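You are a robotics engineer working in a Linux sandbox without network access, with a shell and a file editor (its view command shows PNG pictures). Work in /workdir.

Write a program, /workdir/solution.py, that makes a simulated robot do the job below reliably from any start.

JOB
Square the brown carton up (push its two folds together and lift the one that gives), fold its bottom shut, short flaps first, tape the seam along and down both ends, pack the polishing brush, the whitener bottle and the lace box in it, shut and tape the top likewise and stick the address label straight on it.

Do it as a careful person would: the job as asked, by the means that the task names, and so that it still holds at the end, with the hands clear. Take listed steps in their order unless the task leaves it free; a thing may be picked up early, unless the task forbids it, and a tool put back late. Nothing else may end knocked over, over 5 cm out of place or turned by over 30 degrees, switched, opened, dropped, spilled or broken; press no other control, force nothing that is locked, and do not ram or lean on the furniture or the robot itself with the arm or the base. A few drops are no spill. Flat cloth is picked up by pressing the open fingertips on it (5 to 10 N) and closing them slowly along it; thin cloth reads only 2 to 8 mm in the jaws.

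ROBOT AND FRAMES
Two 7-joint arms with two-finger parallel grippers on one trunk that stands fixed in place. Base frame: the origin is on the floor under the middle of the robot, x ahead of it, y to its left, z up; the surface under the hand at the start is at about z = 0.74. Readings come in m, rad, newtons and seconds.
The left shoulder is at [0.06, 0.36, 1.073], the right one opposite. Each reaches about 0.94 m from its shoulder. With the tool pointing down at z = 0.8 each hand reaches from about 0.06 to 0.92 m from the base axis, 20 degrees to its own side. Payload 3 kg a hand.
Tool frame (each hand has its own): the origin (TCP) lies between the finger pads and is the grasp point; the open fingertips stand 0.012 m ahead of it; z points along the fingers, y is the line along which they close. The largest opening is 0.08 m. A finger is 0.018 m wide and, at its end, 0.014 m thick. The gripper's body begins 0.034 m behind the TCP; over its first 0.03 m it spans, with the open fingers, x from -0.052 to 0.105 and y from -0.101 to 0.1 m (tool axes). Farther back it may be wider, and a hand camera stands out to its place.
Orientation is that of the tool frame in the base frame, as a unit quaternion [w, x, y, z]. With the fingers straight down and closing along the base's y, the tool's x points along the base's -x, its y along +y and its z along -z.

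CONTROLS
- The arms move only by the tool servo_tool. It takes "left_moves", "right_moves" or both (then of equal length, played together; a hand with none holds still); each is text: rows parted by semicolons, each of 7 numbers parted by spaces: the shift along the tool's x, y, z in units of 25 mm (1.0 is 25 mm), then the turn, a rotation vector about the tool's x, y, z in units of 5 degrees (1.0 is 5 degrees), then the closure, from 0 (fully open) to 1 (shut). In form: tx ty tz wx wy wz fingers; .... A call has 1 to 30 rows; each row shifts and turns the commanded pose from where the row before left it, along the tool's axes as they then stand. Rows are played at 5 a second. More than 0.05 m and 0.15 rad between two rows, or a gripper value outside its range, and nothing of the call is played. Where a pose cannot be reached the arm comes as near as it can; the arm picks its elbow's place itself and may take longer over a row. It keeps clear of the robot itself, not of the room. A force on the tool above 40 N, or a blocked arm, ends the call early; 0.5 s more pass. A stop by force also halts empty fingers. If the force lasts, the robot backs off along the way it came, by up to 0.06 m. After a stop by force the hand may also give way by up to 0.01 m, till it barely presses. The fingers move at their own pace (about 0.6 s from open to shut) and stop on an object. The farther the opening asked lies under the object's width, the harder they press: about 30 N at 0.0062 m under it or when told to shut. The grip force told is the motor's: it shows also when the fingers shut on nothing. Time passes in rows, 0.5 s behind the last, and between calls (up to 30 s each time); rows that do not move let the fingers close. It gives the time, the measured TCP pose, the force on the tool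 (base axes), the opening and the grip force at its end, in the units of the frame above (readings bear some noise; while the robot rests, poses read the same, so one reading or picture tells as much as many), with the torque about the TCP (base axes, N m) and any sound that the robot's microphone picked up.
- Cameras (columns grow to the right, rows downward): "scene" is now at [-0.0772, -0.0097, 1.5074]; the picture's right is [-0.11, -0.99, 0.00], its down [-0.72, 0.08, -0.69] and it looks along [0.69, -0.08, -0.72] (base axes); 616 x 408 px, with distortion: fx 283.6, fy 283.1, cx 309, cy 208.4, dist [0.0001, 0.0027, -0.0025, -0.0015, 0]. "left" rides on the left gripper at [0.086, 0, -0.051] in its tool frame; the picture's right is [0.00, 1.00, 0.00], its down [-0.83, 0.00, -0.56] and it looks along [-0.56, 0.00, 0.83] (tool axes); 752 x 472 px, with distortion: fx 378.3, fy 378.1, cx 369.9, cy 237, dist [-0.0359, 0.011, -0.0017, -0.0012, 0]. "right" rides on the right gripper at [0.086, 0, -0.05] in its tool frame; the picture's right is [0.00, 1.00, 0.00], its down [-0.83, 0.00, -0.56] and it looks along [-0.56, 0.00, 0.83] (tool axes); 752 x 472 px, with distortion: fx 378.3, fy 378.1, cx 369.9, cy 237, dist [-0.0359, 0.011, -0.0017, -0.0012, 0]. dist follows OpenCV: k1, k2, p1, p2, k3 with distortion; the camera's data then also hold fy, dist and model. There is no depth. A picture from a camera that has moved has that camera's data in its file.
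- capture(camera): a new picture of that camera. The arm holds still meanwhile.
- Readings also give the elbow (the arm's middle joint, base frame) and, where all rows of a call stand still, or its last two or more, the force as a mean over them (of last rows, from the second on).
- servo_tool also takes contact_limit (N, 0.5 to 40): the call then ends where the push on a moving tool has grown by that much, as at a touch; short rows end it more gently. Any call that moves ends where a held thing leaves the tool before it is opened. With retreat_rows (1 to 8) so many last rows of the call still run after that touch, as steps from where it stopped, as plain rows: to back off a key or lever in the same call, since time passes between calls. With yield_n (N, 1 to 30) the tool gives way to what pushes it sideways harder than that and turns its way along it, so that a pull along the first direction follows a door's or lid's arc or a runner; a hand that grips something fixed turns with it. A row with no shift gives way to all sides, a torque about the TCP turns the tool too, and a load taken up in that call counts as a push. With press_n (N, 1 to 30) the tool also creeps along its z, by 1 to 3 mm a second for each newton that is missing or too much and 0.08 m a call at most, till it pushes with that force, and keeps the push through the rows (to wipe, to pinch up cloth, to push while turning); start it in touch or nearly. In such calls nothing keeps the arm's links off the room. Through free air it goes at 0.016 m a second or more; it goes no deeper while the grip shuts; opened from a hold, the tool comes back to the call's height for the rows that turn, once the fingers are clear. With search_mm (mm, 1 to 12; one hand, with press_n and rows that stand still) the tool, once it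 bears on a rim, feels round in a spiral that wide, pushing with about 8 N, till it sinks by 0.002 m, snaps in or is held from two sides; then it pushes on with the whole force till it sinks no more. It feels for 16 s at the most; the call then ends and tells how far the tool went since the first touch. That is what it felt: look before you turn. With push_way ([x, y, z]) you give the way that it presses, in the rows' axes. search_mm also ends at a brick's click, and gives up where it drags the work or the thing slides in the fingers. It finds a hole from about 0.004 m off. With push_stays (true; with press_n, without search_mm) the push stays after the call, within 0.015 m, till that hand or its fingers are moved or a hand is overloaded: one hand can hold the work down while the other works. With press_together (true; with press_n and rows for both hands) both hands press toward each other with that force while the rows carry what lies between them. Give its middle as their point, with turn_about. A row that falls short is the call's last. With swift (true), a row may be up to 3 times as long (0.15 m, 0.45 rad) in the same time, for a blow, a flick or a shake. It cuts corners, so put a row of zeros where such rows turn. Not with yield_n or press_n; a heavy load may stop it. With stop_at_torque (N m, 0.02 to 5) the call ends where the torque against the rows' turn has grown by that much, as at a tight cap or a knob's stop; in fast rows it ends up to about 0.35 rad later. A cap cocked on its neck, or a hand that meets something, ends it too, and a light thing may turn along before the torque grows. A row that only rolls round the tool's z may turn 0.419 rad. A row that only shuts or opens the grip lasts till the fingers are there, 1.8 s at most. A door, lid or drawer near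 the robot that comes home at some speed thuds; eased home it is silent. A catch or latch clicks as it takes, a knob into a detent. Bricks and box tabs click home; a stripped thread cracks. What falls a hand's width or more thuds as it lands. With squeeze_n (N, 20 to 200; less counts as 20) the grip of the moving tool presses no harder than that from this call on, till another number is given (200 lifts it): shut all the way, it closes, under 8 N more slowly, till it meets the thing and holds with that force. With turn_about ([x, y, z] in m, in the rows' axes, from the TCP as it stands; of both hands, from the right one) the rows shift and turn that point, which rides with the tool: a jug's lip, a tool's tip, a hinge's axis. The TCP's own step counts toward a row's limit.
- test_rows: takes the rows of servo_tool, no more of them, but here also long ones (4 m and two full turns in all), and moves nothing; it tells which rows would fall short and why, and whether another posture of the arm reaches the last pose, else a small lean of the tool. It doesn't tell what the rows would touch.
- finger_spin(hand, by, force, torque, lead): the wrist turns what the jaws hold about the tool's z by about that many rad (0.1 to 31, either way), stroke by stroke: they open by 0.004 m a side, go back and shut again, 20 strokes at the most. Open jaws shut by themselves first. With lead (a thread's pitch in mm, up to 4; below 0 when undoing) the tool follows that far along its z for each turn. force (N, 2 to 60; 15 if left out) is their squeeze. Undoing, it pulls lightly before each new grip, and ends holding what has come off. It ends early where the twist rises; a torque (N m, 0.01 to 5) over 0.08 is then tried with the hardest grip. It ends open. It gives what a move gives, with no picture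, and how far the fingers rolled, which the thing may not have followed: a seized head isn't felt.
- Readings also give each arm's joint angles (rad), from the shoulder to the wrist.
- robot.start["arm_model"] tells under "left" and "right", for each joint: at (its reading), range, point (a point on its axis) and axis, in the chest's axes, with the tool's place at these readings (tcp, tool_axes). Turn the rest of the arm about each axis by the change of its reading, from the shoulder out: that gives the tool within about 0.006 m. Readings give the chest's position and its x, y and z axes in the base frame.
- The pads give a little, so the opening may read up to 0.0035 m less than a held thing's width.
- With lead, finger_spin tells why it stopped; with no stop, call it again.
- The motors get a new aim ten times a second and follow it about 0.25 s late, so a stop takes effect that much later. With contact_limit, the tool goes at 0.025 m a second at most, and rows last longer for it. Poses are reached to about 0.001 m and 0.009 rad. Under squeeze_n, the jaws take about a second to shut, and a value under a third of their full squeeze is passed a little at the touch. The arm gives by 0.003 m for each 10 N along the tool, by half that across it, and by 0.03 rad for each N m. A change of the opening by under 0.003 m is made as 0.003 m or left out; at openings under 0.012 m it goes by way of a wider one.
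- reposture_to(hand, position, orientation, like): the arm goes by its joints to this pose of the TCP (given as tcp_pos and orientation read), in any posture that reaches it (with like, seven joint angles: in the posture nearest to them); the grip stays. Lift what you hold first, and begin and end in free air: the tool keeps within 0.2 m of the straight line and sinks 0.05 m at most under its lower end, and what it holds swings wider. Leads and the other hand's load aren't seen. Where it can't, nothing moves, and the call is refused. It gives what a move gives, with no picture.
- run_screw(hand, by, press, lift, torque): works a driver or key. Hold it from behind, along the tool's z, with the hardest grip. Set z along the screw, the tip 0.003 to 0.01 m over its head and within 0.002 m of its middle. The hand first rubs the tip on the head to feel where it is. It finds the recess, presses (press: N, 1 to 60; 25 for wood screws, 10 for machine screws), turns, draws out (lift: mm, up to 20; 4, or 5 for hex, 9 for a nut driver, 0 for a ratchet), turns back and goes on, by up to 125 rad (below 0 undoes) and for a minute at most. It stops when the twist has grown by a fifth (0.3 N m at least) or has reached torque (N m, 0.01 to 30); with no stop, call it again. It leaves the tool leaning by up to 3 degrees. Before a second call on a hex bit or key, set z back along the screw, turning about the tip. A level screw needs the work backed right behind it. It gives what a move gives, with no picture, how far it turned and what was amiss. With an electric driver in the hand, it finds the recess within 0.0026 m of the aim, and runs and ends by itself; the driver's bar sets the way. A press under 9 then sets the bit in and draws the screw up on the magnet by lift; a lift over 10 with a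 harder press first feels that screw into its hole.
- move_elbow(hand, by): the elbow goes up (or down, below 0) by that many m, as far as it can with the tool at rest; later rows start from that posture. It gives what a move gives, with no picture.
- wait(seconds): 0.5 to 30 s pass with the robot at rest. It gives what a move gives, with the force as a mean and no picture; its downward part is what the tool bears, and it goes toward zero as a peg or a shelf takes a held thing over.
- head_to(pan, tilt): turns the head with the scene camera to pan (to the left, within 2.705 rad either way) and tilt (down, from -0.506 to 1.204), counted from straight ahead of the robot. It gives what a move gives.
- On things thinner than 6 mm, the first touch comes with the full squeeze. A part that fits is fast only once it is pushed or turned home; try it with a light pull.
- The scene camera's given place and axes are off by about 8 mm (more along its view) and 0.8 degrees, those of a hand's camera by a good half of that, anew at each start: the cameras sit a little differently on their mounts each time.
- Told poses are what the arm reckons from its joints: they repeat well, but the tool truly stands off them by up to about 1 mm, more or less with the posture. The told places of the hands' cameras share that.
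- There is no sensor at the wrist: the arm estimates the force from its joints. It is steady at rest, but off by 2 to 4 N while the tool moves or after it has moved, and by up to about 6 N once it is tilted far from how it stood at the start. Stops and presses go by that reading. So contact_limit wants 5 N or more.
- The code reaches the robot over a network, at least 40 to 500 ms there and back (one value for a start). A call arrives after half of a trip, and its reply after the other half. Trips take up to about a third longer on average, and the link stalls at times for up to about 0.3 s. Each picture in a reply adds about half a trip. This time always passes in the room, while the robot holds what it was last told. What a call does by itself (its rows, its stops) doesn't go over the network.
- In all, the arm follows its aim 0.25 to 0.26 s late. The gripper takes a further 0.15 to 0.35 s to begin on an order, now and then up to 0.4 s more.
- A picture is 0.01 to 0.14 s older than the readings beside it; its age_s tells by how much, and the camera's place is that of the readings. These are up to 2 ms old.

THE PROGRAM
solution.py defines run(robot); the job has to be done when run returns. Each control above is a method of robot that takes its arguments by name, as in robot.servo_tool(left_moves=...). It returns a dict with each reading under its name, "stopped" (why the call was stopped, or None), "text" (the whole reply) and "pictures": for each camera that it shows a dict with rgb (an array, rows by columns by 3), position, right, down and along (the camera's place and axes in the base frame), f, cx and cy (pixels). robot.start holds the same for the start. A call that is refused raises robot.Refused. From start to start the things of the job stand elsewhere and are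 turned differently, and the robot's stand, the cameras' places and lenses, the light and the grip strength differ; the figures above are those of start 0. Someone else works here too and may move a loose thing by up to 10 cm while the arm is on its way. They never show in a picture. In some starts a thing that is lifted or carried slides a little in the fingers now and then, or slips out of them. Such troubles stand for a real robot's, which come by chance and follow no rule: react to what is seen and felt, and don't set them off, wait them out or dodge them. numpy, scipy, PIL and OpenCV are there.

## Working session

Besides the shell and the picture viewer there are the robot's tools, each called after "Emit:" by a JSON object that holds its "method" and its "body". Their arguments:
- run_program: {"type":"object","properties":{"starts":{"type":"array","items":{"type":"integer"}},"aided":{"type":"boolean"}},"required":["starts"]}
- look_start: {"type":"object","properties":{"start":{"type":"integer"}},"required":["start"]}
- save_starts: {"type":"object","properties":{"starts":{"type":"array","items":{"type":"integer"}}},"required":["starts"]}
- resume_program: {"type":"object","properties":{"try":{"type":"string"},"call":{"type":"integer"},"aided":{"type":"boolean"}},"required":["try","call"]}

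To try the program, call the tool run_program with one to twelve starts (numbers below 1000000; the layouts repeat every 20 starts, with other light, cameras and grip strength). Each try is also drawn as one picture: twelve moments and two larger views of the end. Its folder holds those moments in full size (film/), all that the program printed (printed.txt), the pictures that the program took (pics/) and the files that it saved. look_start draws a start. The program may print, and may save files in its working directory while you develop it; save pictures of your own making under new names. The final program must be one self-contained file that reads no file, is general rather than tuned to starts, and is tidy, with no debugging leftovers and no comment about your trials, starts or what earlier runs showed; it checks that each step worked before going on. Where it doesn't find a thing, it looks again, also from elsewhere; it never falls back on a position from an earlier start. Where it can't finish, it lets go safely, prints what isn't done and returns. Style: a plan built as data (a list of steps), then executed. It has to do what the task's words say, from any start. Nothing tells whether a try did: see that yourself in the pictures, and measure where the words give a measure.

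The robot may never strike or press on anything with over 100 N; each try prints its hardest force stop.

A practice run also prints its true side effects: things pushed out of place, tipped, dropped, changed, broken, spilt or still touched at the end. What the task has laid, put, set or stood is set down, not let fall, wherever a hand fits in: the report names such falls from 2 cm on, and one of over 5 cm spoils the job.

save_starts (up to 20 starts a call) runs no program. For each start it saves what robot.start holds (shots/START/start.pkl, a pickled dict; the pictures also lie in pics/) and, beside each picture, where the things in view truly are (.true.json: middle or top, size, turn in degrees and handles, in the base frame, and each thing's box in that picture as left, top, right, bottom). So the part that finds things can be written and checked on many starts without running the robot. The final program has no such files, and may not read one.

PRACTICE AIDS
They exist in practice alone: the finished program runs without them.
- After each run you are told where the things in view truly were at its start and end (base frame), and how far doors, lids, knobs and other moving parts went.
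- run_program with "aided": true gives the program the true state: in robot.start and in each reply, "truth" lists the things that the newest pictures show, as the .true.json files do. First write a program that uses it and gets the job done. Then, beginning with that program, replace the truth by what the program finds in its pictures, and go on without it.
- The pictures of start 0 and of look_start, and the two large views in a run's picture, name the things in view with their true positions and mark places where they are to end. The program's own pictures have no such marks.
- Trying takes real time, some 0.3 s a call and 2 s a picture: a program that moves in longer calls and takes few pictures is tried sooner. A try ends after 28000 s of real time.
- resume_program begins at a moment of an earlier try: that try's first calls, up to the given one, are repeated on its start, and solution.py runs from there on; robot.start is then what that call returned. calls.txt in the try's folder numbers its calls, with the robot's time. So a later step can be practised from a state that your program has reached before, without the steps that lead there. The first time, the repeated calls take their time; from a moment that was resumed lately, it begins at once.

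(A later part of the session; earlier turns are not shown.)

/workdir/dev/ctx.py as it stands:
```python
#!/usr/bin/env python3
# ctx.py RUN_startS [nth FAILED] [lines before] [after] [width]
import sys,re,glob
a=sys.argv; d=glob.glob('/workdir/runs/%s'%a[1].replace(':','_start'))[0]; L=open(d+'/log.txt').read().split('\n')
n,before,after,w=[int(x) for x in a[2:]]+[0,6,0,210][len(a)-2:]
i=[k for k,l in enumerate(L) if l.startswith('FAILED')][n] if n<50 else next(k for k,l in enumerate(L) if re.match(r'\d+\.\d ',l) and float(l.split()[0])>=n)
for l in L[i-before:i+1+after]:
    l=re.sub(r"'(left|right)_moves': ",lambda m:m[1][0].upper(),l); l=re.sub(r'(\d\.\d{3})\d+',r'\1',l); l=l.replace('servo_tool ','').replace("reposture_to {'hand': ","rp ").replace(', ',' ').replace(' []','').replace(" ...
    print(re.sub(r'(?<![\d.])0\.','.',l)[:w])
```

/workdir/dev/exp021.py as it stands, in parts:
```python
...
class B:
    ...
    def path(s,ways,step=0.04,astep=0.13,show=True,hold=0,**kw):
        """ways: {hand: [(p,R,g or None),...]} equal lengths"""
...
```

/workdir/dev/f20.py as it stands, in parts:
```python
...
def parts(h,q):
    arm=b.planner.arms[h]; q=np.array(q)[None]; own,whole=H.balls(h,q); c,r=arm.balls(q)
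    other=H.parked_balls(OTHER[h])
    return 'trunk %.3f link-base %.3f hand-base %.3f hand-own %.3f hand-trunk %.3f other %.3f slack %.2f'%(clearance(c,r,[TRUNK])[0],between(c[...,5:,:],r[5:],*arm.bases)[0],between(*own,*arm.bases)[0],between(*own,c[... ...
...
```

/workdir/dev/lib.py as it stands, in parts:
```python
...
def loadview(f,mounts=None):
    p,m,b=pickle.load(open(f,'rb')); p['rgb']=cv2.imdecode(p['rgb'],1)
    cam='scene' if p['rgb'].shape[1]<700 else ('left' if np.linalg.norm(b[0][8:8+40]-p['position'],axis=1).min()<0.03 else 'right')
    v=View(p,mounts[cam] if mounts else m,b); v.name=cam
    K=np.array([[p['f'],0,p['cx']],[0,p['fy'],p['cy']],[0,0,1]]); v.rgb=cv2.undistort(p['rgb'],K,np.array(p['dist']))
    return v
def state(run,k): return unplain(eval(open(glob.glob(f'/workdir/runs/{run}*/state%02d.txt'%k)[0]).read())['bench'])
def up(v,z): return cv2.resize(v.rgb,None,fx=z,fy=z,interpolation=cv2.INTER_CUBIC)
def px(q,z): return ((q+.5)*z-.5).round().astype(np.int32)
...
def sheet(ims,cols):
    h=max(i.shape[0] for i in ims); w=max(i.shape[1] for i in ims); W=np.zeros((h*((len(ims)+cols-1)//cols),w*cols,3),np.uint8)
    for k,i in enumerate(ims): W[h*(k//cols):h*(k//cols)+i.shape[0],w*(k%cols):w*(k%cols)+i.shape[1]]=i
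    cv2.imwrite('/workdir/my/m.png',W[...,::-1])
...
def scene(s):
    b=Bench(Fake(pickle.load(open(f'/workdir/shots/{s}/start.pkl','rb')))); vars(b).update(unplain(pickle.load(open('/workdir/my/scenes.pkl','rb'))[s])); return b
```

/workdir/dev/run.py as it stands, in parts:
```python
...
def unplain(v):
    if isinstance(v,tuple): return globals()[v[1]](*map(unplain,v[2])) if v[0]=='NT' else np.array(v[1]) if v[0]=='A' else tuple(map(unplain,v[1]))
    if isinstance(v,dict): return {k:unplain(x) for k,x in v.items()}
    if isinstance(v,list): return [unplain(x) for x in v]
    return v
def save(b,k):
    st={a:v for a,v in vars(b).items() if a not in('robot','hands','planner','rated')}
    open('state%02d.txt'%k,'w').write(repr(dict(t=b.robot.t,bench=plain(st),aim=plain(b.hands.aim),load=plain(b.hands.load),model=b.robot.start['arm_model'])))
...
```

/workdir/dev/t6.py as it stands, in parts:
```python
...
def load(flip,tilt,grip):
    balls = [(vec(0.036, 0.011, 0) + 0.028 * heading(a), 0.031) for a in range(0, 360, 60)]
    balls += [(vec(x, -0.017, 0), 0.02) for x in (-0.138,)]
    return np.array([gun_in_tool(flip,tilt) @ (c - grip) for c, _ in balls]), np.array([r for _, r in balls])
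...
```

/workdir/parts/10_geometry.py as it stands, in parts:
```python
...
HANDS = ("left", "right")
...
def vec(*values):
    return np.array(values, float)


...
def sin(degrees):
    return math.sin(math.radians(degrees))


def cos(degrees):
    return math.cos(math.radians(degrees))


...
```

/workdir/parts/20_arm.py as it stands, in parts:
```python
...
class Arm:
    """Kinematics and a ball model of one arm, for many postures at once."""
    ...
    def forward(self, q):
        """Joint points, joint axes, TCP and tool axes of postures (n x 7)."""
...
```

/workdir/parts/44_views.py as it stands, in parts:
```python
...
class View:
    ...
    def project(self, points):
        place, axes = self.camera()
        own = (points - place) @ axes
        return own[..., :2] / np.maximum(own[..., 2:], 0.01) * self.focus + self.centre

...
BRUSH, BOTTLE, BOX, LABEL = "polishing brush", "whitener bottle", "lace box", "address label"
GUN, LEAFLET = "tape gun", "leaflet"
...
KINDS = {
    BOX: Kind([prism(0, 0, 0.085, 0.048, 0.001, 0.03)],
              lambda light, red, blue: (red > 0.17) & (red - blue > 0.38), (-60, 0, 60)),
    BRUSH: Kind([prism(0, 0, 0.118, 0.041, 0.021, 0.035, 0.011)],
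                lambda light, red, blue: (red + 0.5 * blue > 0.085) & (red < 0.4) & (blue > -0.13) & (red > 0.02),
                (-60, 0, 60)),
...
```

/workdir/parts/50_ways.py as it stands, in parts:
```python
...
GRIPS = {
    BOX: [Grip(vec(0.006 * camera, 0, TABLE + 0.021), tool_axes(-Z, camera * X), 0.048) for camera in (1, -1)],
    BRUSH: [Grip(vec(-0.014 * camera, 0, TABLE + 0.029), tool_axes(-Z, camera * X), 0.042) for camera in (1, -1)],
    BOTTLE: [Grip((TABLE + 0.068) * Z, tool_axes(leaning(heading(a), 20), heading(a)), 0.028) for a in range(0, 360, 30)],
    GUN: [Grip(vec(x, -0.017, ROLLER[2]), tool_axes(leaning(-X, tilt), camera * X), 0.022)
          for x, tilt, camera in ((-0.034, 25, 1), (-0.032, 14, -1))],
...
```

```bash
cd /workdir && ls runs/072_start22 | grep -v view | head -30; grep -n "tape gun seen" runs/072_start22/log.txt; python3 dev/ctx.py 072:22 0 0 16 200 | tail -13; python3 - <<'E'
exec(open('/workdir/dev/lib.py').read())
for k in (1,3,4,9,10): print(k,state('072_start22',k)['things'][GUN])
E
tail -30 runs/072_start22/printed.txt | cut -c1-300
```

```text
calls.txt
film
film.png
joints.txt
log.txt
pics
printed.txt
solution.py
state01.txt
state02.txt
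state03.txt
state04.txt
state05.txt
state06.txt
state07.txt
state08.txt
state09.txt
state10.txt
state11.txt
state12.txt
171:tape gun seen [ 0.    -0.001  0.146] 0.9876070437824147 0.9742976135918503
253:tape gun seen [-0.003 -0.    -0.131] 0.9915597730198846 0.3696819765021372
577:tape gun seen [-0.003  0.001 -0.295] 0.989218586012785 0.3734977611249478
530.2 rp 'left'} l p[.564 .148 1.134] F[1.2 -.8 -.5] g.0/24 r p[.420 -.400 1.200] F[.6 .9 .8] g.0/28
533.1 rp 'left'} l p[.420 .399 1.200] F[-.4 .4 -.8] g.0/25 r p[.420 -.400 1.200] F[1.1 .1 .3] g.0/28
533.1 capture 'scene'} [.431 -.148 .876] -128.0/90 RBF=94 BBF=90 FBF=90 LBF=95
## 3 make_room
#= 3 make_room t=533 real 1 cpu 1 bottom up .495 -.201 yaw -128.9 sh 90.0 fl [87. 88. 89. 89.] | [.431 -.148 .876] -128.0/90 RBF=94 BBF=90 FBF=90 LBF=95
## 3 tape_seam
540.3 rp 'right'} l p[.420 .399 1.200] F[.1 .3 -.5] g.0/25 r p[.641 -.438 1.179] F[2.2 -1.0 -.2] g.0/27
OTHER POSTURE [-.66  .89  .82  .97 -.91  1.57 -1.96] [-.632 .873 .756 .97 -.853 1.552 -1.97]
542.9 rp 'right'} l p[.420 .399 1.200] F[1.0 1.1 -.7] g.0/24 r p[.778 -.596 1.057] F[1.1 .7 1.4] g.0/28
OTHER POSTURE [-.83  1.22  1.    .99 -.8   1.53 -2.5 ] [-.819 1.192 .949 .995 -.75 1.511 -2.506]
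544.9 rp 'right'} l p[.420 .399 1.200] F[.3 .6 -1.3] g.0/25 r p[.751 -.592 .880] F[.4 -.5 1.3] g.0/27
544.9 test_rows {R1} l pNone FNone g.0/0 r pNone FNone g.0/0 ['every row is in reach']
548.0 {R3} l p[.420 .399 1.200] F[.4 .7 -1.3] g.0/25 r p[.751 -.592 .880] F[.5 -.3 1.5] g58.1/0
1 [ 0.57  -0.598 -1.148]
3 [ 0.57  -0.598 -1.148]
4 [  0.716  -0.586 140.159]
9 [  0.716  -0.586 140.159]
10 [  0.716  -0.586 140.159]
FAILED 3 tape_seam t=524 Trouble('stopped (right hand): the held thing left the tool; the commanded pose is now the measured one') ['tape_seam:1970', 'put_back:1591', 'take_up:1492', 'take_up:597', '<genexpr>:597']
Trouble while trying to tape the bottom: stopped (right hand): the held thing left the tool; the commanded pose is now the measured one
The tape gun has slipped out of the right hand.
ALL DONE upright 0.4349 -0.2418 yaw -140.7 sh 90.1 fl [87. 86. 91. 87.] | [0.379, -0.176, 0.792] 39.0/90 BTF=90 LTF=95 FTF=90 LW=89 RTF=93
```

```bash
cd /workdir && python3 dev/ctx.py 072:40 0 4 1 200; python3 dev/ctx.py 072:40 1 4 1 200;  python3 dev/ctx.py 072:40 88 1 6 200; python3 dev/ctx.py 072:43 0 4 1 200; python3 dev/ctx.py 072:39 0 4 1 200
```

```text
49.9 {R3} l p[.420 .400 1.200] F[1.2 1.4 .9] g79.9/0 r p[.514 -.305 .774] F[.7 .0 .5] g79.9/0
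51.1 {R3} l p[.42 .400 1.200] F[1.1 1.4 .6] g79.9/0 r p[.514 -.305 .766] F[-2.5 -.5 13.4] g79.6/0
53.1 {R7} l p[.419 .400 1.200] F[1.1 1.4 .6] g79.9/0 r p[.514 -.305 .766] F[-6.9 -2.0 31.0] g79.6/0
54.1 {R3} l p[.420 .400 1.200] F[.9 1.2 .6] g79.9/0 r p[.518 -.306 .766] F[.1 1.2 3.6] g79.9/0 ['stopped in row 2 (right hand): the force on the tool passed its limit at 42 N (the readings are from af
FAILED 1 slide_clear t=54 Trouble('stopped in row 2 (right hand): the force on the tool passed its limit at 42 N (the readings are from after the stop); the commanded pose is now the measured one') ['
54.1 capture 'scene'} [.529 -.225 .742] -94.0/0 LW=2
70.9 {R3} l p[.420 .400 1.200] F[1.1 1.2 .8] g79.9/0 r p[.516 -.306 .774] F[1.4 1.3 1.2] g79.9/0
72.1 {R3} l p[.42 .400 1.200] F[1.4 1.0 .7] g79.9/0 r p[.516 -.306 .766] F[-4.2 -1.1 14.5] g79.9/0
74.1 {R7} l p[.419 .400 1.200] F[1.4 1.0 .6] g79.9/0 r p[.516 -.306 .766] F[-10.1 -2.2 32.2] g79.9/0
75.0 {R5} l p[.420 .400 1.200] F[1.8 1.7 .7] g79.9/0 r p[.518 -.305 .766] F[.0 1.2 3.6] g79.9/0 ['stopped in row 2 (right hand): the force on the tool passed its limit at 40 N (the readings are from a
FAILED 1 slide_clear t=75 Trouble('stopped in row 2 (right hand): the force on the tool passed its limit at 40 N (the readings are from after the stop); the commanded pose is now the measured one') ['
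75.0 capture 'scene'} [.528 -.224 .742] -94.0/0 LW=2
87.3 rp 'right'} l p[.420 .400 1.200] F[1.3 .6 1.3] g79.9/0 r p[.519 -.359 1.024] F[-.4 .6 1.3] g79.9/0
90.0 rp 'right'} l p[.420 .400 1.200] F[.9 -.7 .9] g79.9/0 r p[.516 -.305 .834] F[2.5 .2 1.0] g79.9/0
90.0 test_rows {R4} l pNone FNone g.0/0 r pNone FNone g.0/0 ['every row is in reach']
91.3 {R3} l p[.420 .400 1.200] F[.9 -.8 .8] g79.9/0 r p[.517 -.305 .834] F[2.5 .1 .9] g79.9/0
91.3 capture 'scene'} [.528 -.225 .742] -94.0/0 LW=2
93.2 {R3} l p[.420 .400 1.200] F[.8 .1 1.0] g79.9/0 r p[.517 -.305 .773] F[1.8 -.5 .8] g79.9/0
94.4 {R3} l p[.42 .400 1.200] F[1.0 -.1 .7] g79.9/0 r p[.517 -.305 .765] F[-3.3 -1.4 13.3] g79.9/0
96.4 {R7} l p[.419 .400 1.200] F[1.1 .2 .3] g79.9/0 r p[.517 -.305 .765] F[-8.7 -2.2 31.1] g79.9/0
78.8 {R3} l p[.419 .400 1.2] F[-.7 .8 -1.2] g80.0/0 r p[.442 -.397 .774] F[.3 -1.0 -1.0] g80.0/0
80.0 {R3} l p[.419 .400 1.2] F[-.5 .7 -1.2] g80.0/0 r p[.442 -.397 .765] F[-2.8 -1.8 10.1] g80.0/0
82.0 {R7} l p[.419 .400 1.200] F[-.4 .8 -1.3] g80.0/0 r p[.442 -.397 .764] F[-7.8 -2.2 28.2] g80.0/0
83.2 {R6} l p[.42 .400 1.199] F[-.2 1.0 -1.4] g80.0/0 r p[.448 -.403 .764] F[-2.1 -.4 6.6] g80.0/0 ['stopped in row 4 (right hand): the force on the tool passed its limit at 40 N (the readings are fro
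FAILED 1 slide_clear t=83 Trouble('stopped in row 4 (right hand): the force on the tool passed its limit at 40 N (the readings are from after the stop); the commanded pose is now the measured one') ['
83.2 capture 'scene'} [.353 -.299 .746] -46.0/2 LW=2
237.0 test_rows {L20 R20} l pNone FNone g.0/0 r pNone FNone g.0/0 ['every row is in reach']
239.5 {L3 R3} l p[.654 -.133 .863] F[.9 1.6 -.5] g.0/14 r p[.612 -.586 .869] F[.7 -1.9 -.7] g.0/14
239.5 capture 'scene'} [.643 -.277 .742] -96.0/0 LW=2
242.6 {L6 R6} l p[.654 -.134 .753] F[-.5 .1 -1.0] g2.4/1 r p[.611 -.586 .758] F[.4 -.5 -.1] g.0/13 ['stopped in row 6 (left hand): the force on the tool passed its limit at 40 N (the readings are from
FAILED 1 open_carton t=243 Trouble('stopped in row 6 (left hand): the force on the tool passed its limit at 40 N (the readings are from after the stop); the commanded pose is now the measured one') ['
242.6 capture 'scene'} [.643 -.277 .742] -96.0/0 LW=2
```

```bash
cd /workdir && grep -n "brush seen" runs/072_start43/log.txt;  python3 dev/ctx.py 072:43 6 5 1 200; python3 - <<'E'
exec(open('/workdir/dev/lib.py').read())
print([round(scene(s).table.centre[1]-scene(s).table.half[1],2) for s in range(20)])
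print([round(scene(s).things[GUN][1],2) for s in range(20)])
E
```

```text
490:polishing brush seen [-0.    -0.    -0.236] 0.9948108196453379 1.0182738355254348
522:polishing brush seen [0.001 0.    0.106] 0.9936311035257878 1.0108835870848114
553:polishing brush seen [ 0.001 -0.001  0.214] 0.9937213433020777 1.0151002557160171
586:polishing brush seen [0.    0.    0.189] 0.9952384861669814 1.014849587755528
605:polishing brush seen [ 0.003  0.001 -1.308] 0.9946053711739181 1.0133353020684204
1062.0 capture 'left'} [.491 -.312 .792] -110.0/90 LW=91
polishing brush seen [.    .    .189] .995 1.014
1064.4 {L4} l p[.375 .123 .824] F[-.5 .6 -.7] g72.0/0 r p[.419 -.399 1.199] F[1.5 -.7 -.8] g64.0/0
1067.4 {L12 'contact_limit': 10} l p[.374 .123 .769] F[-.3 .4 -.8] g72.0/0 r p[.419 -.399 1.199] F[1.7 -.6 -.9] g64.0/0
1072.2 {L7 'squeeze_n': 20} l p[.374 .123 .769] F[-.3 .4 -.7] g.0/0 r p[.419 -.399 1.199] F[1.8 -.5 -.9] g64.0/0
FAILED 6 pack t=1072 Trouble('the left hand missed the polishing brush') ['pack:2066' 'take:1580']
1072.2 capture 'scene'} [.491 -.312 .792] -110.0/90 LW=91
[np.float64(-0.96), np.float64(-0.81), np.float64(-0.92), np.float64(-1.01), np.float64(-0.81), np.float64(-0.95), np.float64(-0.94), np.float64(-0.87), np.float64(-0.92), np.float64(-0.91), np.float64(-0.92), np.float64(-0.96), np.float64(-0.86), np.float64(-0.91), np.float64(-0.95), np.float64(-0.86), np.float64(-0.87), np.float64(-0.82), np.float64(-0.86), np.float64(-0.96)]
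[np.float64(-0.65), np.float64(-0.48), np.float64(-0.6), np.float64(-0.66), np.float64(-0.48), np.float64(-0.64), np.float64(-0.65), np.float64(-0.54), np.float64(-0.61), np.float64(-0.56), np.float64(-0.55), np.float64(-0.68), np.float64(-0.55), np.float64(-0.62), np.float64(-0.64), np.float64(-0.48), np.float64(-0.54), np.float64(-0.49), np.float64(-0.53), np.float64(-0.68)]
```

```bash
cd /workdir && cat dev/z.py; ls runs/072_start40/pics | grep -v json | sed -n '28,60p' | tr '\n' ' '; python3 dev/ctx.py 072:40 690 0 22 170 | grep -v "^rp\|test_rows\| rp "
```

```text
import sys,glob
from PIL import Image
# z.py RUN:START:NUM[:l,t,r,b] ... pictures by call number (NUM<0: counted from the end among hand pictures)
ims=[]
for a in sys.argv[1:]:
    r,s,n,*box=a.split(':'); fs=sorted(glob.glob(f'/workdir/runs/{r}_start{s}/pics/*.png'))
    f=[f for f in fs if 'scene' not in f][int(n)] if n[0]=='-' else [f for f in fs if f.split('/')[-1].startswith('%03d'%int(n))][0]
    im=Image.open(f).convert('RGB'); print(f.split('/')[-1],end=' ')
    if 'scene' not in f: im=im.rotate(180)
    if box: im=im.crop(tuple(map(int,box[0].split(','))))
    s=min(640/im.width,410/im.height); ims.append(im.resize((int(im.width*s),int(im.height*s)),Image.LANCZOS))
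W=Image.new('RGB',(640*min(2,len(ims)),410*((len(ims)+1)//2)))
for k,im in enumerate(ims): W.paste(im,(640*(k%2),410*(k//2)))
W.save('/workdir/my/m.png')
155_scene.png 165_scene.png 170_scene.png 178_scene.png 183_scene.png 184_right.png 189_scene.png 196_scene.png 201_scene.png 202_right.png 210_scene.png 274_scene.png 276_right.png 280_left.png 288_scene.png 303_scene.png 307_scene.png 308_left.png 313_scene.png 319_scene.png 323_scene.png 324_left.png 334_scene.png 342_scene.png 347_scene.png 355_scene.png 360_scene.png 361_right.png 371_scene.png 378_scene.png 384_scene.png 385_right.png 396_scene.png OTHER POSTURE [ .01 -.02  .25  2.28  .21  .94  1.13] [.134 -.019 .127 2.281 .208 .948 1.131]
696.5 {R3} l p[.420 .4 1.199] F[1.3 1.0 -.8] g.0/19 r p[.537 -.207 .998] F[1.0 1.9 -.5] g42.1/18
696.5 capture 'scene'} [.481 -.126 .792] 32.0/90 LW=88 BBF=90 FBF=90 RBF=90 LBF=92
704.0 {R30} l p[.419 .400 1.199] F[1.4 .2 -.6] g.0/19 r p[.518 -.238 .803] F[1.4 1.7 -.3] g42.1/17
706.5 {R10 'contact_limit': 12} l p[.42 .400 1.199] F[1.5 .2 -.6] g.0/20 r p[.528 -.231 .782] F[1.6 1.5 .6] g42.1/17
708.4 {R6 'contact_limit': 8} l p[.42 .400 1.199] F[1.4 .1 -.5] g.0/20 r p[.528 -.231 .775] F[1.6 .2 .3] g42.1/17
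710.1 {R4 'squeeze_n': 200} l p[.42 .400 1.199] F[1.5 .1 -.5] g.0/20 r p[.528 -.231 .775] F[1.7 .4 .2] g58.0/0
714.1 {R17} l p[.420 .4 1.199] F[.9 .5 -.1] g.0/20 r p[.528 -.231 .965] F[.8 1.3 -.5] g58.0/0
716.8 capture 'scene'} [.477 -.132 .792] 34.0/90 LW=88
#= 6 pack t=717 real 72 cpu 4 upright .529 -.202 yaw -145.7 sh 90.2 fl [ 1.  3. -1.  1.] | [.477 -.132 .792] 34.0/90 LW=88
## 7 make_room
#= 7 make_room t=717 real 2 cpu 2 upright .529 -.202 yaw -145.7 sh 90.2 fl [ 1.  3. -1.  1.] | [.477 -.132 .792] 34.0/90 LW=88
## 7 pack
OTHER POSTURE [ .    .1   .58  2.06 -.42  1.55 -1.22] [.11 .101 .476 2.061 -.415 1.553 -1.232]
727.6 {R3} l p[.42 .400 1.199] F[.7 .6 -.4] g.0/20 r p[.525 -.023 .917] F[.3 -.1 .7] g64.1/0
```

```bash
cd /workdir && python3 dev/z.py 072:40:342:230,120,430,250 072:40:371:230,120,430,250 072:40:396:230,120,430,250 072:40:$(ls runs/072_start40/pics | grep scene.png | sed -n '/^4/p' | sed -n 3p | cut -c1-3):230,120,430,250; grep -n "seen \[" runs/072_start40/log.txt
```

```text
342_scene.png 371_scene.png 396_scene.png 415_scene.png 188:tape gun seen [ 0.005 -0.001 -0.068] 0.9712620578778135 0.3972458577946187
213:tape gun seen [ 0.006 -0.001  0.089] 0.9772875734887694 0.3966561858750372
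325:lace box seen [ 0.     0.001 -0.205] 0.9878139396641403 1.0143105906883279
347:lace box seen [ 0.003  0.001 -0.455] 0.9897913672629962 1.0156932580042068
392:polishing brush seen [-0.003  0.     0.463] 0.9978427308489488 1.0106909929115042
423:whitener bottle seen [ -0.002  -0.004 -10.101] 0.9979343585035575 1.022117161397641
```

View /workdir/my/m.png

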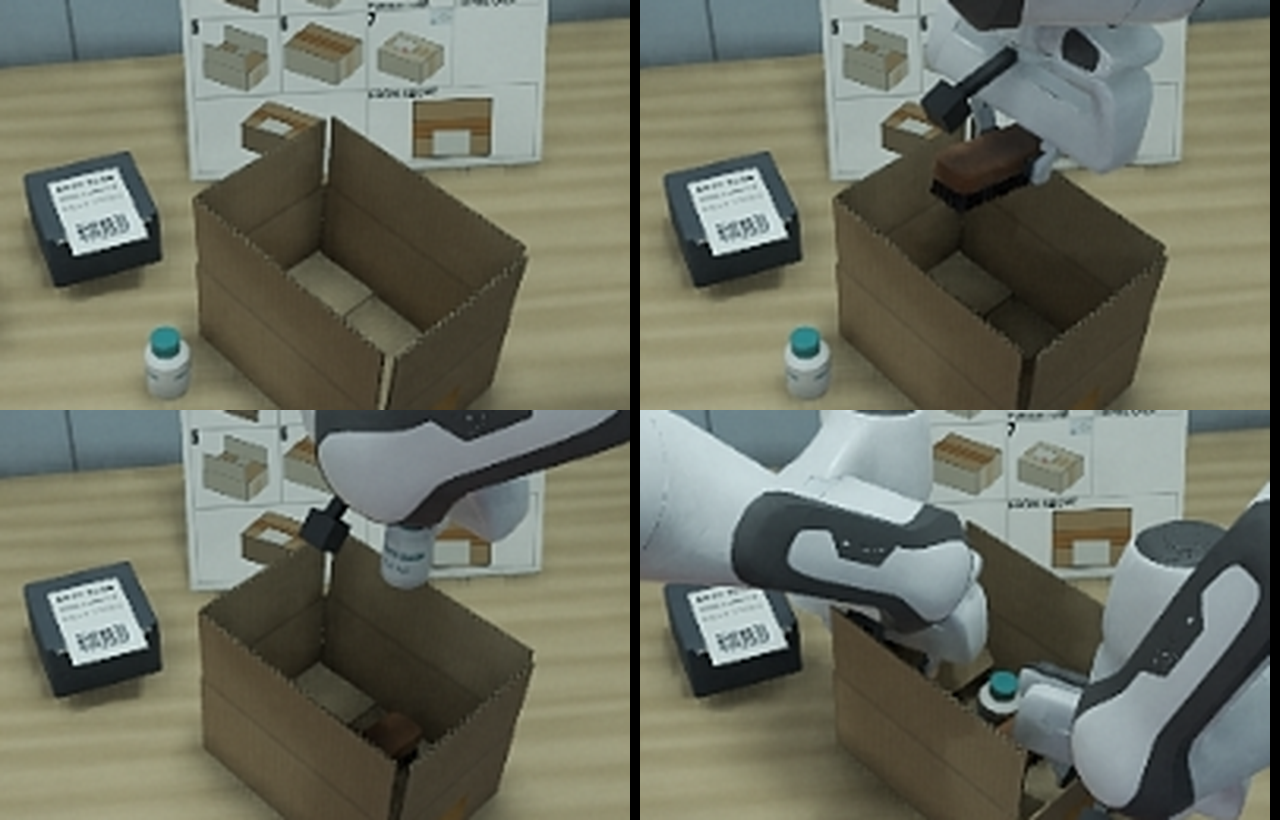

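```bash
cd /workdir && cat > dev/f38.py <<'E'
exec(open('/workdir/dev/lib.py').read())
import re
run='072_start40'; b=scene(0); st=eval(open(f'runs/{run}/state06.txt').read()); vars(b).update(unplain(st['bench']))
b.planner.arms={h:Arm(st['model'][h],np.array([0,0,1.073])) for h in HANDS}
caps=[float(l.split()[0]) for l in open(f'runs/{run}/log.txt') if re.match(r'[\d.]+ capture',l)]
J={float(l.split()[1]):eval(l.split(' ',2)[2]) for l in open(f'runs/{run}/joints.txt') if 'None' not in l}
views=sorted(glob.glob(f'runs/{run}/view*.pkl')); ims=[]
for f in views:
    v=loadview(f,b.mounts)
    if v.name!='scene': continue
    p,m,balls=pickle.load(open(f,'rb'))
    for t,name,hand in ((696.5,BRUSH,'right'),):
        _,_,P,R=b.planner.arms[hand].forward(np.array([J[t][hand]]))
        if np.linalg.norm(balls[0]-(P[0]+R[0]@vec(0,0,-0.125)),axis=1).min()<0.002:
            im=up(v,6); g=GRIPS[name][0]
            for g,col in zip(GRIPS[name],((0,255,0),(255,0,0))):
                pts=(KINDS[name].parts[0]-g.point)@g.axes@R[0].T+P[0]; cv2.polylines(im,[cv2.convexHull(px(v.project(pts),6))],True,col)
            c=px(v.project(P[0]),6); cv2.circle(im,tuple(c),3,(255,255,0)); ims.append(im[c[1]-200:c[1]+200,c[0]-300:c[0]+200])
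sheet(ims,2)
E
python3 dev/f38.py
```

```text
(no output)
```

View /workdir/my/m.png

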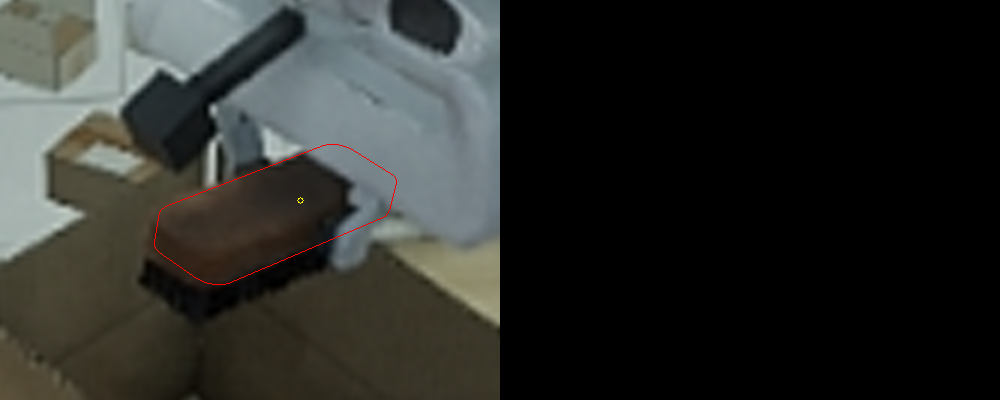

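```bash
cd /workdir && ls runs/072_start40/pics | tail -24 | tr '\n' ' '; python3 dev/ctx.py 072:40 755 0 24 170 | grep -v "^rp\|test_rows\| rp \|OTHER"; python3 dev/z.py 072:40:$(ls runs/072_start40/pics | grep scene.png | sed -n '/^4/p' | sed -n 1p | cut -c1-3):270,140,410,230 072:40:$(ls runs/072_start40/pics | grep scene.png | sed -n '/^4/p' | sed -n 4p | cut -c1-3):270,140,410,230
```

```text
460_scene.json 460_scene.png 465_scene.json 465_scene.png 468_scene.json 468_scene.png 472_scene.json 472_scene.png 478_scene.json 478_scene.png 487_scene.json 487_scene.png 493_scene.json 493_scene.png 496_scene.json 496_scene.png 501_scene.json 501_scene.png 507_scene.json 507_scene.png 510_scene.json 510_scene.png 515_scene.json 515_scene.png 758.0 {R29} l p[.42 .4 1.199] F[.0 .5 -1.3] g.0/20 r p[.574 -.227 .827] F[.5 .3 .6] g26.6/20
759.6 {R5 'contact_limit': 12} l p[.42 .4 1.199] F[.1 .5 -1.2] g.0/20 r p[.570 -.23 .823] F[.4 .0 1.2] g26.6/20
761.7 {R8 'contact_limit': 8} l p[.42 .4 1.199] F[-.1 .6 -1.3] g.0/20 r p[.570 -.229 .817] F[.4 -.7 .5] g26.6/20 ["stopped in row 7 (right hand): the force on the tool ch
763.5 {R4 'squeeze_n': 200} l p[.42 .4 1.199] F[-.1 .5 -1.3] g.0/19 r p[.570 -.229 .817] F[.6 -.5 .1] g43.6/0
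767.3 {R16} l p[.420 .400 1.199] F[-.7 .0 -1.0] g.0/20 r p[.569 -.229 1.002] F[1.4 1.4 -.2] g43.6/0
771.6 capture 'scene'} [.477 -.132 .792] 34.0/90 LW=88
#= 7 pack t=772 real 69 cpu 3 upright .529 -.202 yaw -145.5 sh 90.2 fl [-1.  3. -1. -1.] | [.477 -.132 .792] 34.0/90 LW=88
## 8 make_room
#= 8 make_room t=772 real 2 cpu 1 upright .529 -.202 yaw -145.5 sh 90.2 fl [-1.  3. -1. -1.] | [.477 -.132 .792] 34.0/90 LW=88
## 8 fold_short_flaps
783.2 {L3 R3} l p[.675 -.082 .975] F[1.1 1.2 .3] g79.9/0 r p[.382 -.322 .975] F[.9 2.0 .4] g79.6/0
783.2 capture 'scene'} [.477 -.132 .792] 34.0/90 LW=88 LBF=90 RBF=90 BBF=90
785.1 {L3 R3} l p[.676 -.081 .916] F[1.6 1.0 .5] g79.9/0 r p[.381 -.322 .915] F[.1 .7 .8] g79.6/0
788.5 {L14 R14} l p[.619 -.122 .853] F[-2.4 -.7 5.9] g79.9/0 r p[.439 -.284 .852] F[2.3 2.5 5.5] g79.9/1
791.9 {L14 R14} l p[.630 -.116 .817] F[-7.3 -4.9 10.9] g79.9/0 r p[.426 -.293 .813] F[5.9 3.4 -.6] g79.9/2
800.5 wait {'seconds': 8} l p[.630 -.116 .817] F[-6.5 -4.9 10.9] g79.9/0 r p[.425 -.293 .813] F[5.2 3.2 -.6] g79.9/1
FAILED 8 fold_short_flaps t=800 Trouble('something is in the way of a short flap') ['fold_short_flaps:1831']
800.5 capture 'scene'} [.487 -.127 .792] 34.0/90 RTF=135 LW=88 LTF=168 RBF=90 LBF=90 FBF=90 BBF=90
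404_scene.png 421_scene.png 
```

View /workdir/my/m.png

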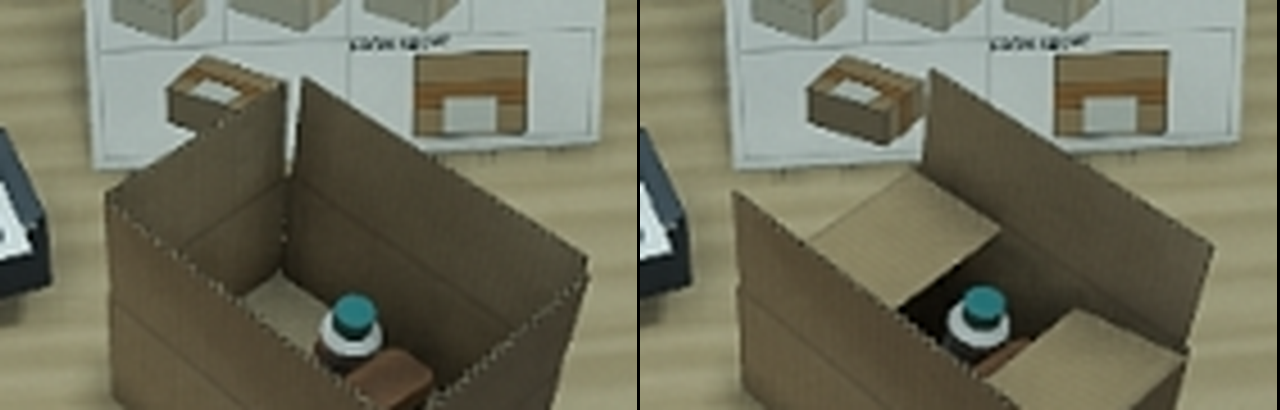

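```bash
cd /workdir && cat > dev/err.py <<'E'
import re,glob,sys,numpy as np
for d in sorted(glob.glob('/workdir/runs/%s_start*'%sys.argv[1])):
    E={}
    for l in open(d+'/log.txt'):
        m=re.match(r'#= (\d+) (\w+) .*(bottom up|upright) (\S+) (\S+) yaw (\S+) sh (\S+) fl \[(.*?)\] \| \[(.*?)\] (\S+)/90(.*)',l)
        if not m or m[2] in('slide_clear','open_carton','stand_up'): continue
        x,y,yaw=map(float,m.group(4,5,6)); t=np.array(eval(m[9]))[:2]; ty=float(m[10]); fl=[float(v) for v in m[8].split()]
        n=np.array([np.cos(np.radians(ty+90)),np.sin(np.radians(ty+90))]); c=min((t+s*n*0.0868 for s in(1,-1)),key=lambda c:np.hypot(c[0]-x,c[1]-y))
        e=(np.array([x,y])-c)*1000
        if np.abs(e).max()<15: E.setdefault(m[3][0]+('S' if fl[0]>78 else 'F' if fl[0]>30 else 'O'),[]).append([*e,(yaw-ty+90)%180-90])
    print(d[-7:],' '.join('%s %s'%(k,np.round(np.mean(v,0),1)) for k,v in E.items()))
E
python3 dev/err.py 072;python3 dev/err.py 067
```

```text
start22 bO [-0.2 -1.2  0.3] bF [-2.7 -1.6  0.6] bS [-5.5  0.2 -0.4] uO [0.9 1.1 0.8] uF [0.8 0.4 0.2] uS [-1.1  1.4  1. ]
start27 bO [ 3.7 -2.   0.2] bF [-0.4 -3.9  0.5] bS [-2.4 -2.4 -0.7] uO [ 4.4 -0.3  0.7] uF [ 3.6 -0.4  0.4] uS [ 3.2 -0.2  1.2]
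start36 bO [ 2.   0.1 -0.1] bF [2.6 1.4 0.2] bS [-0.3  1.   0.2] uO [-3.3 -2.2 -0.1] uF [-1.6 -1.2  0.1] uS [-5.3 -3.6  0.2]
start39 bO [ 2.4 -2.  -0.2]
start40 bO [ 0.9  0.2 -0.4] bF [-2.2 -0.6 -0.9] bS [-4.6  0.  -0.1] uO [1.6 1.6 0.4] uF [ 7.1 -5.6  0.1]
start43 bO [-0.2 -1.2  0. ] bF [0.9 0.3 0.2] bS [-2.  -0.4  0.2] uO [-1.3  1.8  0.3]
start46 
start48 bO [ 3.1 -0.9 -0.3] bF [ 0.5 -0.8 -0.3] bS [-5.5 -1.8 -0.8] uO [ 3.  -0.7  1. ] uF [-1.9 -2.7  1.5] uS [-0.2 -0.7  0.8]
start22 bO [0.4 0.3 0.5] bF [-3.2 -1.6  0. ] bS [-5.5 -0.4 -0.4] uO [1.2 1.9 0.8]
start27 bO [ 3.5 -2.  -0. ] bF [ 4.  -3.7 -0.3] bS [ 1.6 -1.2  0.1]
start29 bO [ 0.5 -2.2  0. ] bF [-1.6 -4.9 -0.2] bS [-2.  -2.  -0.1]
start32 bO [-2.8  0.3 -0.4] bF [-2.3  0.9  0.5] bS [-6.7  0.6  0.4] uO [2.8 1.8 0.7] uF [1.7 1.  0.7] uS [-0.5  0.9 -0.6]
start36 bO [ 0.8  1.3 -0.1] bF [2.7 1.7 0.3]
start39 
```

```bash
cd /workdir && grep -h '^#=\|^FAILED' runs/072_start48/log.txt | sed 's/real [0-9]* //' | cut -c1-190 | grep -B1 -A1 FAILED | grep -v make_room | tail -28; python3 dev/ctx.py 072:36 $(grep FAILED runs/072_start36/log.txt | grep -n blocked | cut -d: -f1 | awk '{print $1-1}') 7 1 200
```

```text
#= 0 survey t=39 cpu 7 lying 0.4750 -0.2914 yaw -119.0 sh 2.0 fl [-0.  0.  0. -0.] | [0.516, -0.218, 0.742] -120.0/0 
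FAILED 1 slide_clear t=330 Trouble('there is no room to open the carton') ['slide_clear:1725']
#= 1 slide_clear t=330 cpu 135 lying 0.4336 -0.2881 yaw -49.4 sh 2.0 fl [-0.  0.  0.  0.] | [0.381, -0.225, 0.742] -50.0/0 
--
FAILED 4 turn_over t=807 Trouble('moved meanwhile: tape gun') ['turn_over:2011', 'begin:1499', 'recheck:1459']
#= 4 turn_over t=807 cpu 1 bottom up 0.4673 -0.2004 yaw -159.8 sh 90.0 fl [87. 88. 90. 89.] | [0.442, -0.118, 0.876] -159.0/90 FBF=90 BBF=90 RBF=93 LBF=93 LW=88
--
#= 4 turn_over t=875 cpu 2 upright 0.4658 -0.2014 yaw -159.3 sh 90.0 fl [1. 0. 0. 1.] | [0.432, -0.12, 0.792] 20.0/90 LW=88
--
#= 8 fold_short_flaps t=1186 cpu 5 upright 0.4974 -0.2444 yaw -139.2 sh 90.1 fl [ 1. 96. -2. 84.] | [0.438, -0.178, 0.792] 40.0/90 LTF=94 LW=88 RTF=93
FAILED 8 fold_long_flaps t=1199 Trouble('moved meanwhile: tape gun') ['fold_long_flaps:1841', 'begin:1499', 'recheck:1459']
#= 8 fold_long_flaps t=1199 cpu 1 upright 0.4974 -0.2444 yaw -139.2 sh 90.1 fl [ 1. 96. -2. 84.] | [0.438, -0.178, 0.792] 40.0/90 LTF=94 LW=88
--
FAILED 9 tape_seam t=1465 Trouble('the tape does not hold the flaps') ['tape_seam:1972']
#= 9 tape_seam t=1465 cpu 5 upright 0.4961 -0.2482 yaw -138.2 sh 90.2 fl [40. 90. 45. 91.] | [0.439, -0.181, 0.792] 41.0/90 LTF=96 BTF=90 FTF=90 LW=88
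--
#= 10 peel_label t=1661 cpu 1 upright 0.4960 -0.2480 yaw -138.2 sh 90.0 fl [89. 89. 91. 90.] | [0.439, -0.182, 0.792] 41.0/90 FTF=90 RTF=95 BTF=90 LTF=96 LW=88
FAILED 10 lay_label t=1683 Trouble('the carton is not to be made out') ['lay_label:2129', 'label_on_top:2134', 'locate:1446']
#= 10 lay_label t=1683 cpu 1 upright 0.4960 -0.2480 yaw -138.2 sh 90.0 fl [89. 89. 91. 90.] | [0.44, -0.181, 0.792] 41.0/90 LTF=96 BTF=90 FTF=90 LW=88 RTF=95
544.8 rp 'left'} l p[.570 .048 .983] F[.6 -.5 -4.2] g.0/27 r p[.620 -.258 .975] F[-2.4 2.2 .6] g58.0/0
OTHER POSTURE [ 1.45  .09 -.55  2.44 -2.56  .63 -.97] [1.321 .082 -.419 2.445 -2.546 .632 -.991]
547.0 rp 'left'} l p[.430 -.058 .965] F[-.1 -1.5 -1.5] g.0/26 r p[.620 -.258 .975] F[-2.4 2.1 1.3] g58.0/0
547.0 test_rows {L14 R14} l pNone FNone g.0/0 r pNone FNone g.0/0 ['every row is in reach']
548.9 {L3 R3} l p[.430 -.058 .965] F[-.3 -1.0 -1.3] g.0/26 r p[.620 -.258 .975] F[-2.4 2.2 1.1] g50.0/0
548.9 capture 'scene'} [.466 -.098 .876] -136.0/90 FBF=90 BBF=90 RBF=94 LBF=92 LW=92
552.2 {L7 R7} l p[.441 -.071 .865] F[.8 -2.5 -2.0] g.0/26 r p[.609 -.247 .875] F[-2.8 2.0 .0] g50.0/0 ['the right wrist leant on something up to 11 N' 'stopped in row 7 (right hand): the arm was block
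FAILED 4 turn_over t=552 Trouble('stopped in row 7 (right hand): the arm was blocked; the commanded pose is now the measured one') ['turn_over:2014' 'play:445' 'follow:425' 'fail:433']
552.2 capture 'scene'} [.466 -.098 .876] -136.0/90 BBF=90 FBF=90 LBF=92 RBF=94 LW=92
```

```bash
cd /workdir && grep -n "^552.2\|^servo_tool 552.2" runs/072_start36/log.txt runs/072_start36/joints.txt | cut -c1-420 | head -3; grep -h "leant\|lean on" runs/072_*/log.txt runs/067_*/log.txt | grep -o "'the [a-z ]* leant[^']*'" | sort | uniq -c; N=$(grep -n "552.2" runs/072_start36/calls.txt | tail -1 | cut -d: -f2 | awk '{print $1+0}'); echo $N; python3 dev/z.py 072:36:$N 072:48:$(ls runs/072_start48/pics | grep scene.png | tail -1 | cut -c1-3):200,100,460,270
```

```text
runs/072_start36/log.txt:277:552.2 servo_tool {'left_moves': 7, 'right_moves': 7} l p[0.4417, -0.0713, 0.8658] F[0.8, -2.5, -2.0] g0.0/26 r p[0.6094, -0.2471, 0.8751] F[-2.8, 2.0, 0.0] g50.0/0 ['the right wrist leant on something, up to 11 N', 'stopped in row 7 (right hand): the arm was blocked; the commanded pose is now the measured one']
runs/072_start36/log.txt:279:552.2 capture {'camera': 'scene'} [0.466, -0.098, 0.876] -136.0/90 BBF=90 FBF=90 LBF=92 RBF=94 LW=92
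runs/072_start36/joints.txt:206:servo_tool 552.2 {'left': [1.351, 0.396, -0.408, 2.354, -2.634, 0.761, -0.726], 'right': [-0.749, 1.307, 0.991, 1.384, 0.091, 1.754, -2.122]}
      1 'the right wrist leant on something, up to 11 N'
239Traceback (most recent call last):
  File "/workdir/dev/z.py", line 7, in <module>
    f=[f for f in fs if 'scene' not in f][int(n)] if n[0]=='-' else [f for f in fs if f.split('/')[-1].startswith('%03d'%int(n))][0]
                                                                    ~~~~~~~~~~~~~~~~~~~~~~~~~~~~~~~~~~~~~~~~~~~~~~~~~~~~~~~~~~~~~^^^
IndexError: list index out of range
```

View /workdir/my/m.png

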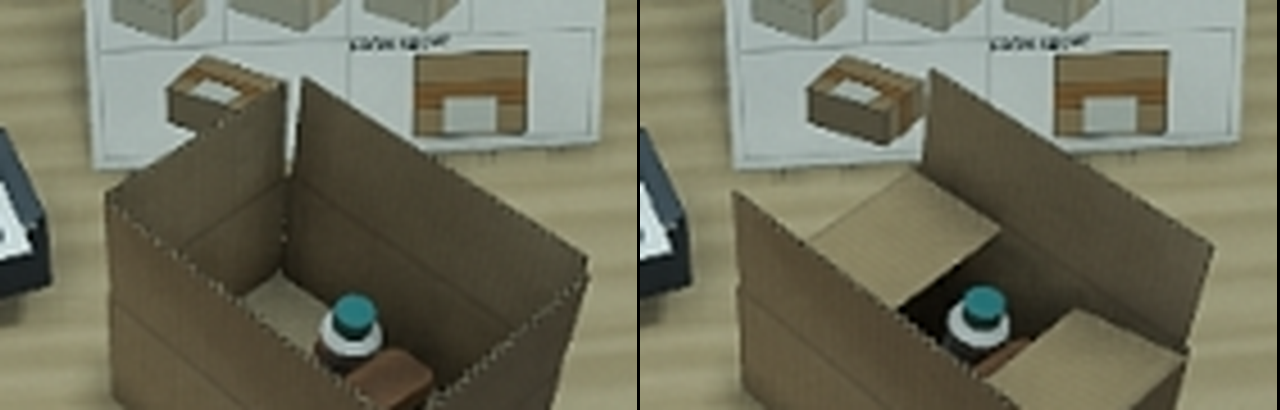

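```bash
cd /workdir && ls runs/072_start36/pics | grep '^2[34].*png' | tr '\n' ' '; python3 dev/z.py 072:36:240 072:48:$(ls runs/072_start48/pics | grep scene.png | tail -1 | cut -c1-3):200,100,460,270 || python3 dev/z.py 072:36:238 072:48:$(ls runs/072_start48/pics | grep scene.png | tail -1 | cut -c1-3):200,100,460,270
```

```text
Traceback (most recent call last):
  File "/workdir/dev/z.py", line 7, in <module>
    f=[f for f in fs if 'scene' not in f][int(n)] if n[0]=='-' else [f for f in fs if f.split('/')[-1].startswith('%03d'%int(n))][0]
                                                                    ~~~~~~~~~~~~~~~~~~~~~~~~~~~~~~~~~~~~~~~~~~~~~~~~~~~~~~~~~~~~~^^^
IndexError: list index out of range
Traceback (most recent call last):
  File "/workdir/dev/z.py", line 7, in <module>
    f=[f for f in fs if 'scene' not in f][int(n)] if n[0]=='-' else [f for f in fs if f.split('/')[-1].startswith('%03d'%int(n))][0]
                                                                    ~~~~~~~~~~~~~~~~~~~~~~~~~~~~~~~~~~~~~~~~~~~~~~~~~~~~~~~~~~~~~^^^
IndexError: list index out of range
```

View /workdir/my/m.png

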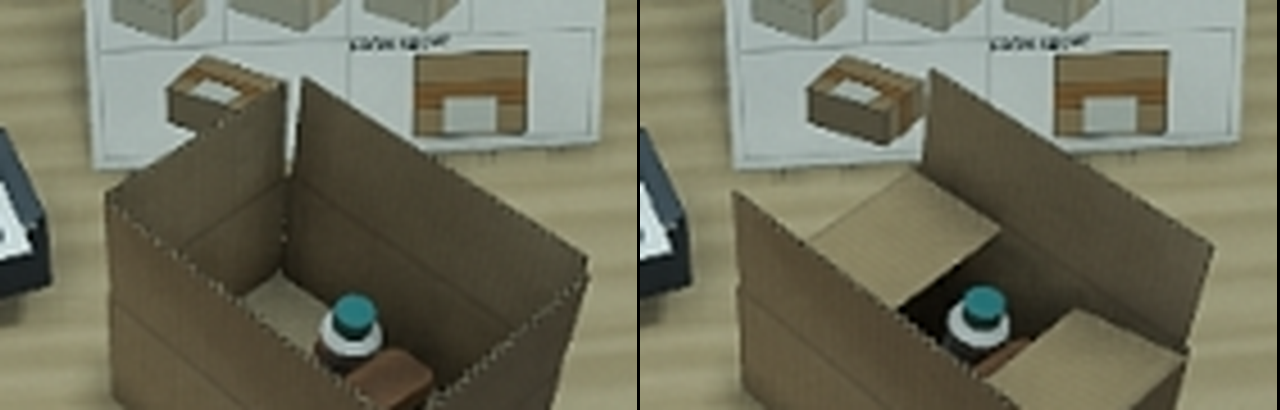

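```bash
cd /workdir && head -3 runs/072_start36/calls.txt | cut -c1-150; ls runs/072_start36/pics | grep png | tr '\n' ' ' | cut -c1-600; ls runs/072_start36/film | head -20 | tr '\n' ' '; ls runs/072_start36/view* | wc -l
```

```text
1 2.4 s reposture_to
2 5.0 s reposture_to
3 6.3 s head_to
000_left.png 000_right.png 000_scene.png 005_scene.png 010_left.png 012_left.png 015_left.png 021_right.png 024_right.png 026_right.png 029_scene.png 036_scene.png 046_scene.png 051_scene.png 061_scene.png 066_scene.png 074_scene.png 082_scene.png 096_scene.png 102_scene.png 111_scene.png 118_scene.png 129_scene.png 135_scene.png 145_scene.png 151_scene.png 161_scene.png 166_scene.png 174_scene.png 178_scene.png 179_right.png 190_scene.png 256_scene.png 258_right.png 262_left.png 273_scene.png 275_scene.png 282_scene.png 290_scene.png 299_scene.png 306_scene.png 321_scene.png 325_scene.png 332
00_0s.png 01_139s.png 02_418s.png 03_664s.png 04_826s.png 05_960s.png 06_1064s.png 07_1260s.png 08_1275s.png 09_1306s.png 10_1316s.png 11_1363s.png 82
```

```bash
cd /workdir && cat > dev/z.py <<'E'
import sys,glob,os
from PIL import Image
# z.py RUN:START:TIME[h][:l,t,r,b] ... the picture nearest to a robot time (h: hand cameras only, s: scene only)
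if os.path.exists('/workdir/my/m.png'): os.remove('/workdir/my/m.png')
ims=[]
for a in sys.argv[1:]:
    r,s,n,*box=a.split(':'); d=f'/workdir/runs/{r}_start{s}'; T={int(l.split()[0]):float(l.split()[1]) for l in open(d+'/calls.txt') if l[0].isdigit()}
    fs=[f for f in glob.glob(d+'/pics/*.png') if n[-1] not in 'hs' or ('scene' in f)==(n[-1]=='s')]; t=lambda f:T.get(int(os.path.basename(f).split('_')[0]),0)
    f=min(fs,key=lambda f:abs(t(f)-float(n.rstrip('hs'))))
    im=Image.open(f).convert('RGB'); print(f.split('/')[-1],t(f),end='; ')
    if 'scene' not in f: im=im.rotate(180)
    if box: im=im.crop(tuple(map(int,box[0].split(','))))
    s=min(560/im.width,370/im.height); ims.append(im.resize((int(im.width*s),int(im.height*s)),Image.LANCZOS))
W=Image.new('RGB',(560*min(2,len(ims)),370*((len(ims)+1)//2)))
for k,im in enumerate(ims): W.paste(im,(560*(k%2),370*(k//2)))
W.save('/workdir/my/m.png')
E
python3 dev/z.py 072:36:552.2 072:48:1683:200,100,460,270
```

```text
256_scene.png 593.2; 683_scene.png 1685.8; 
```

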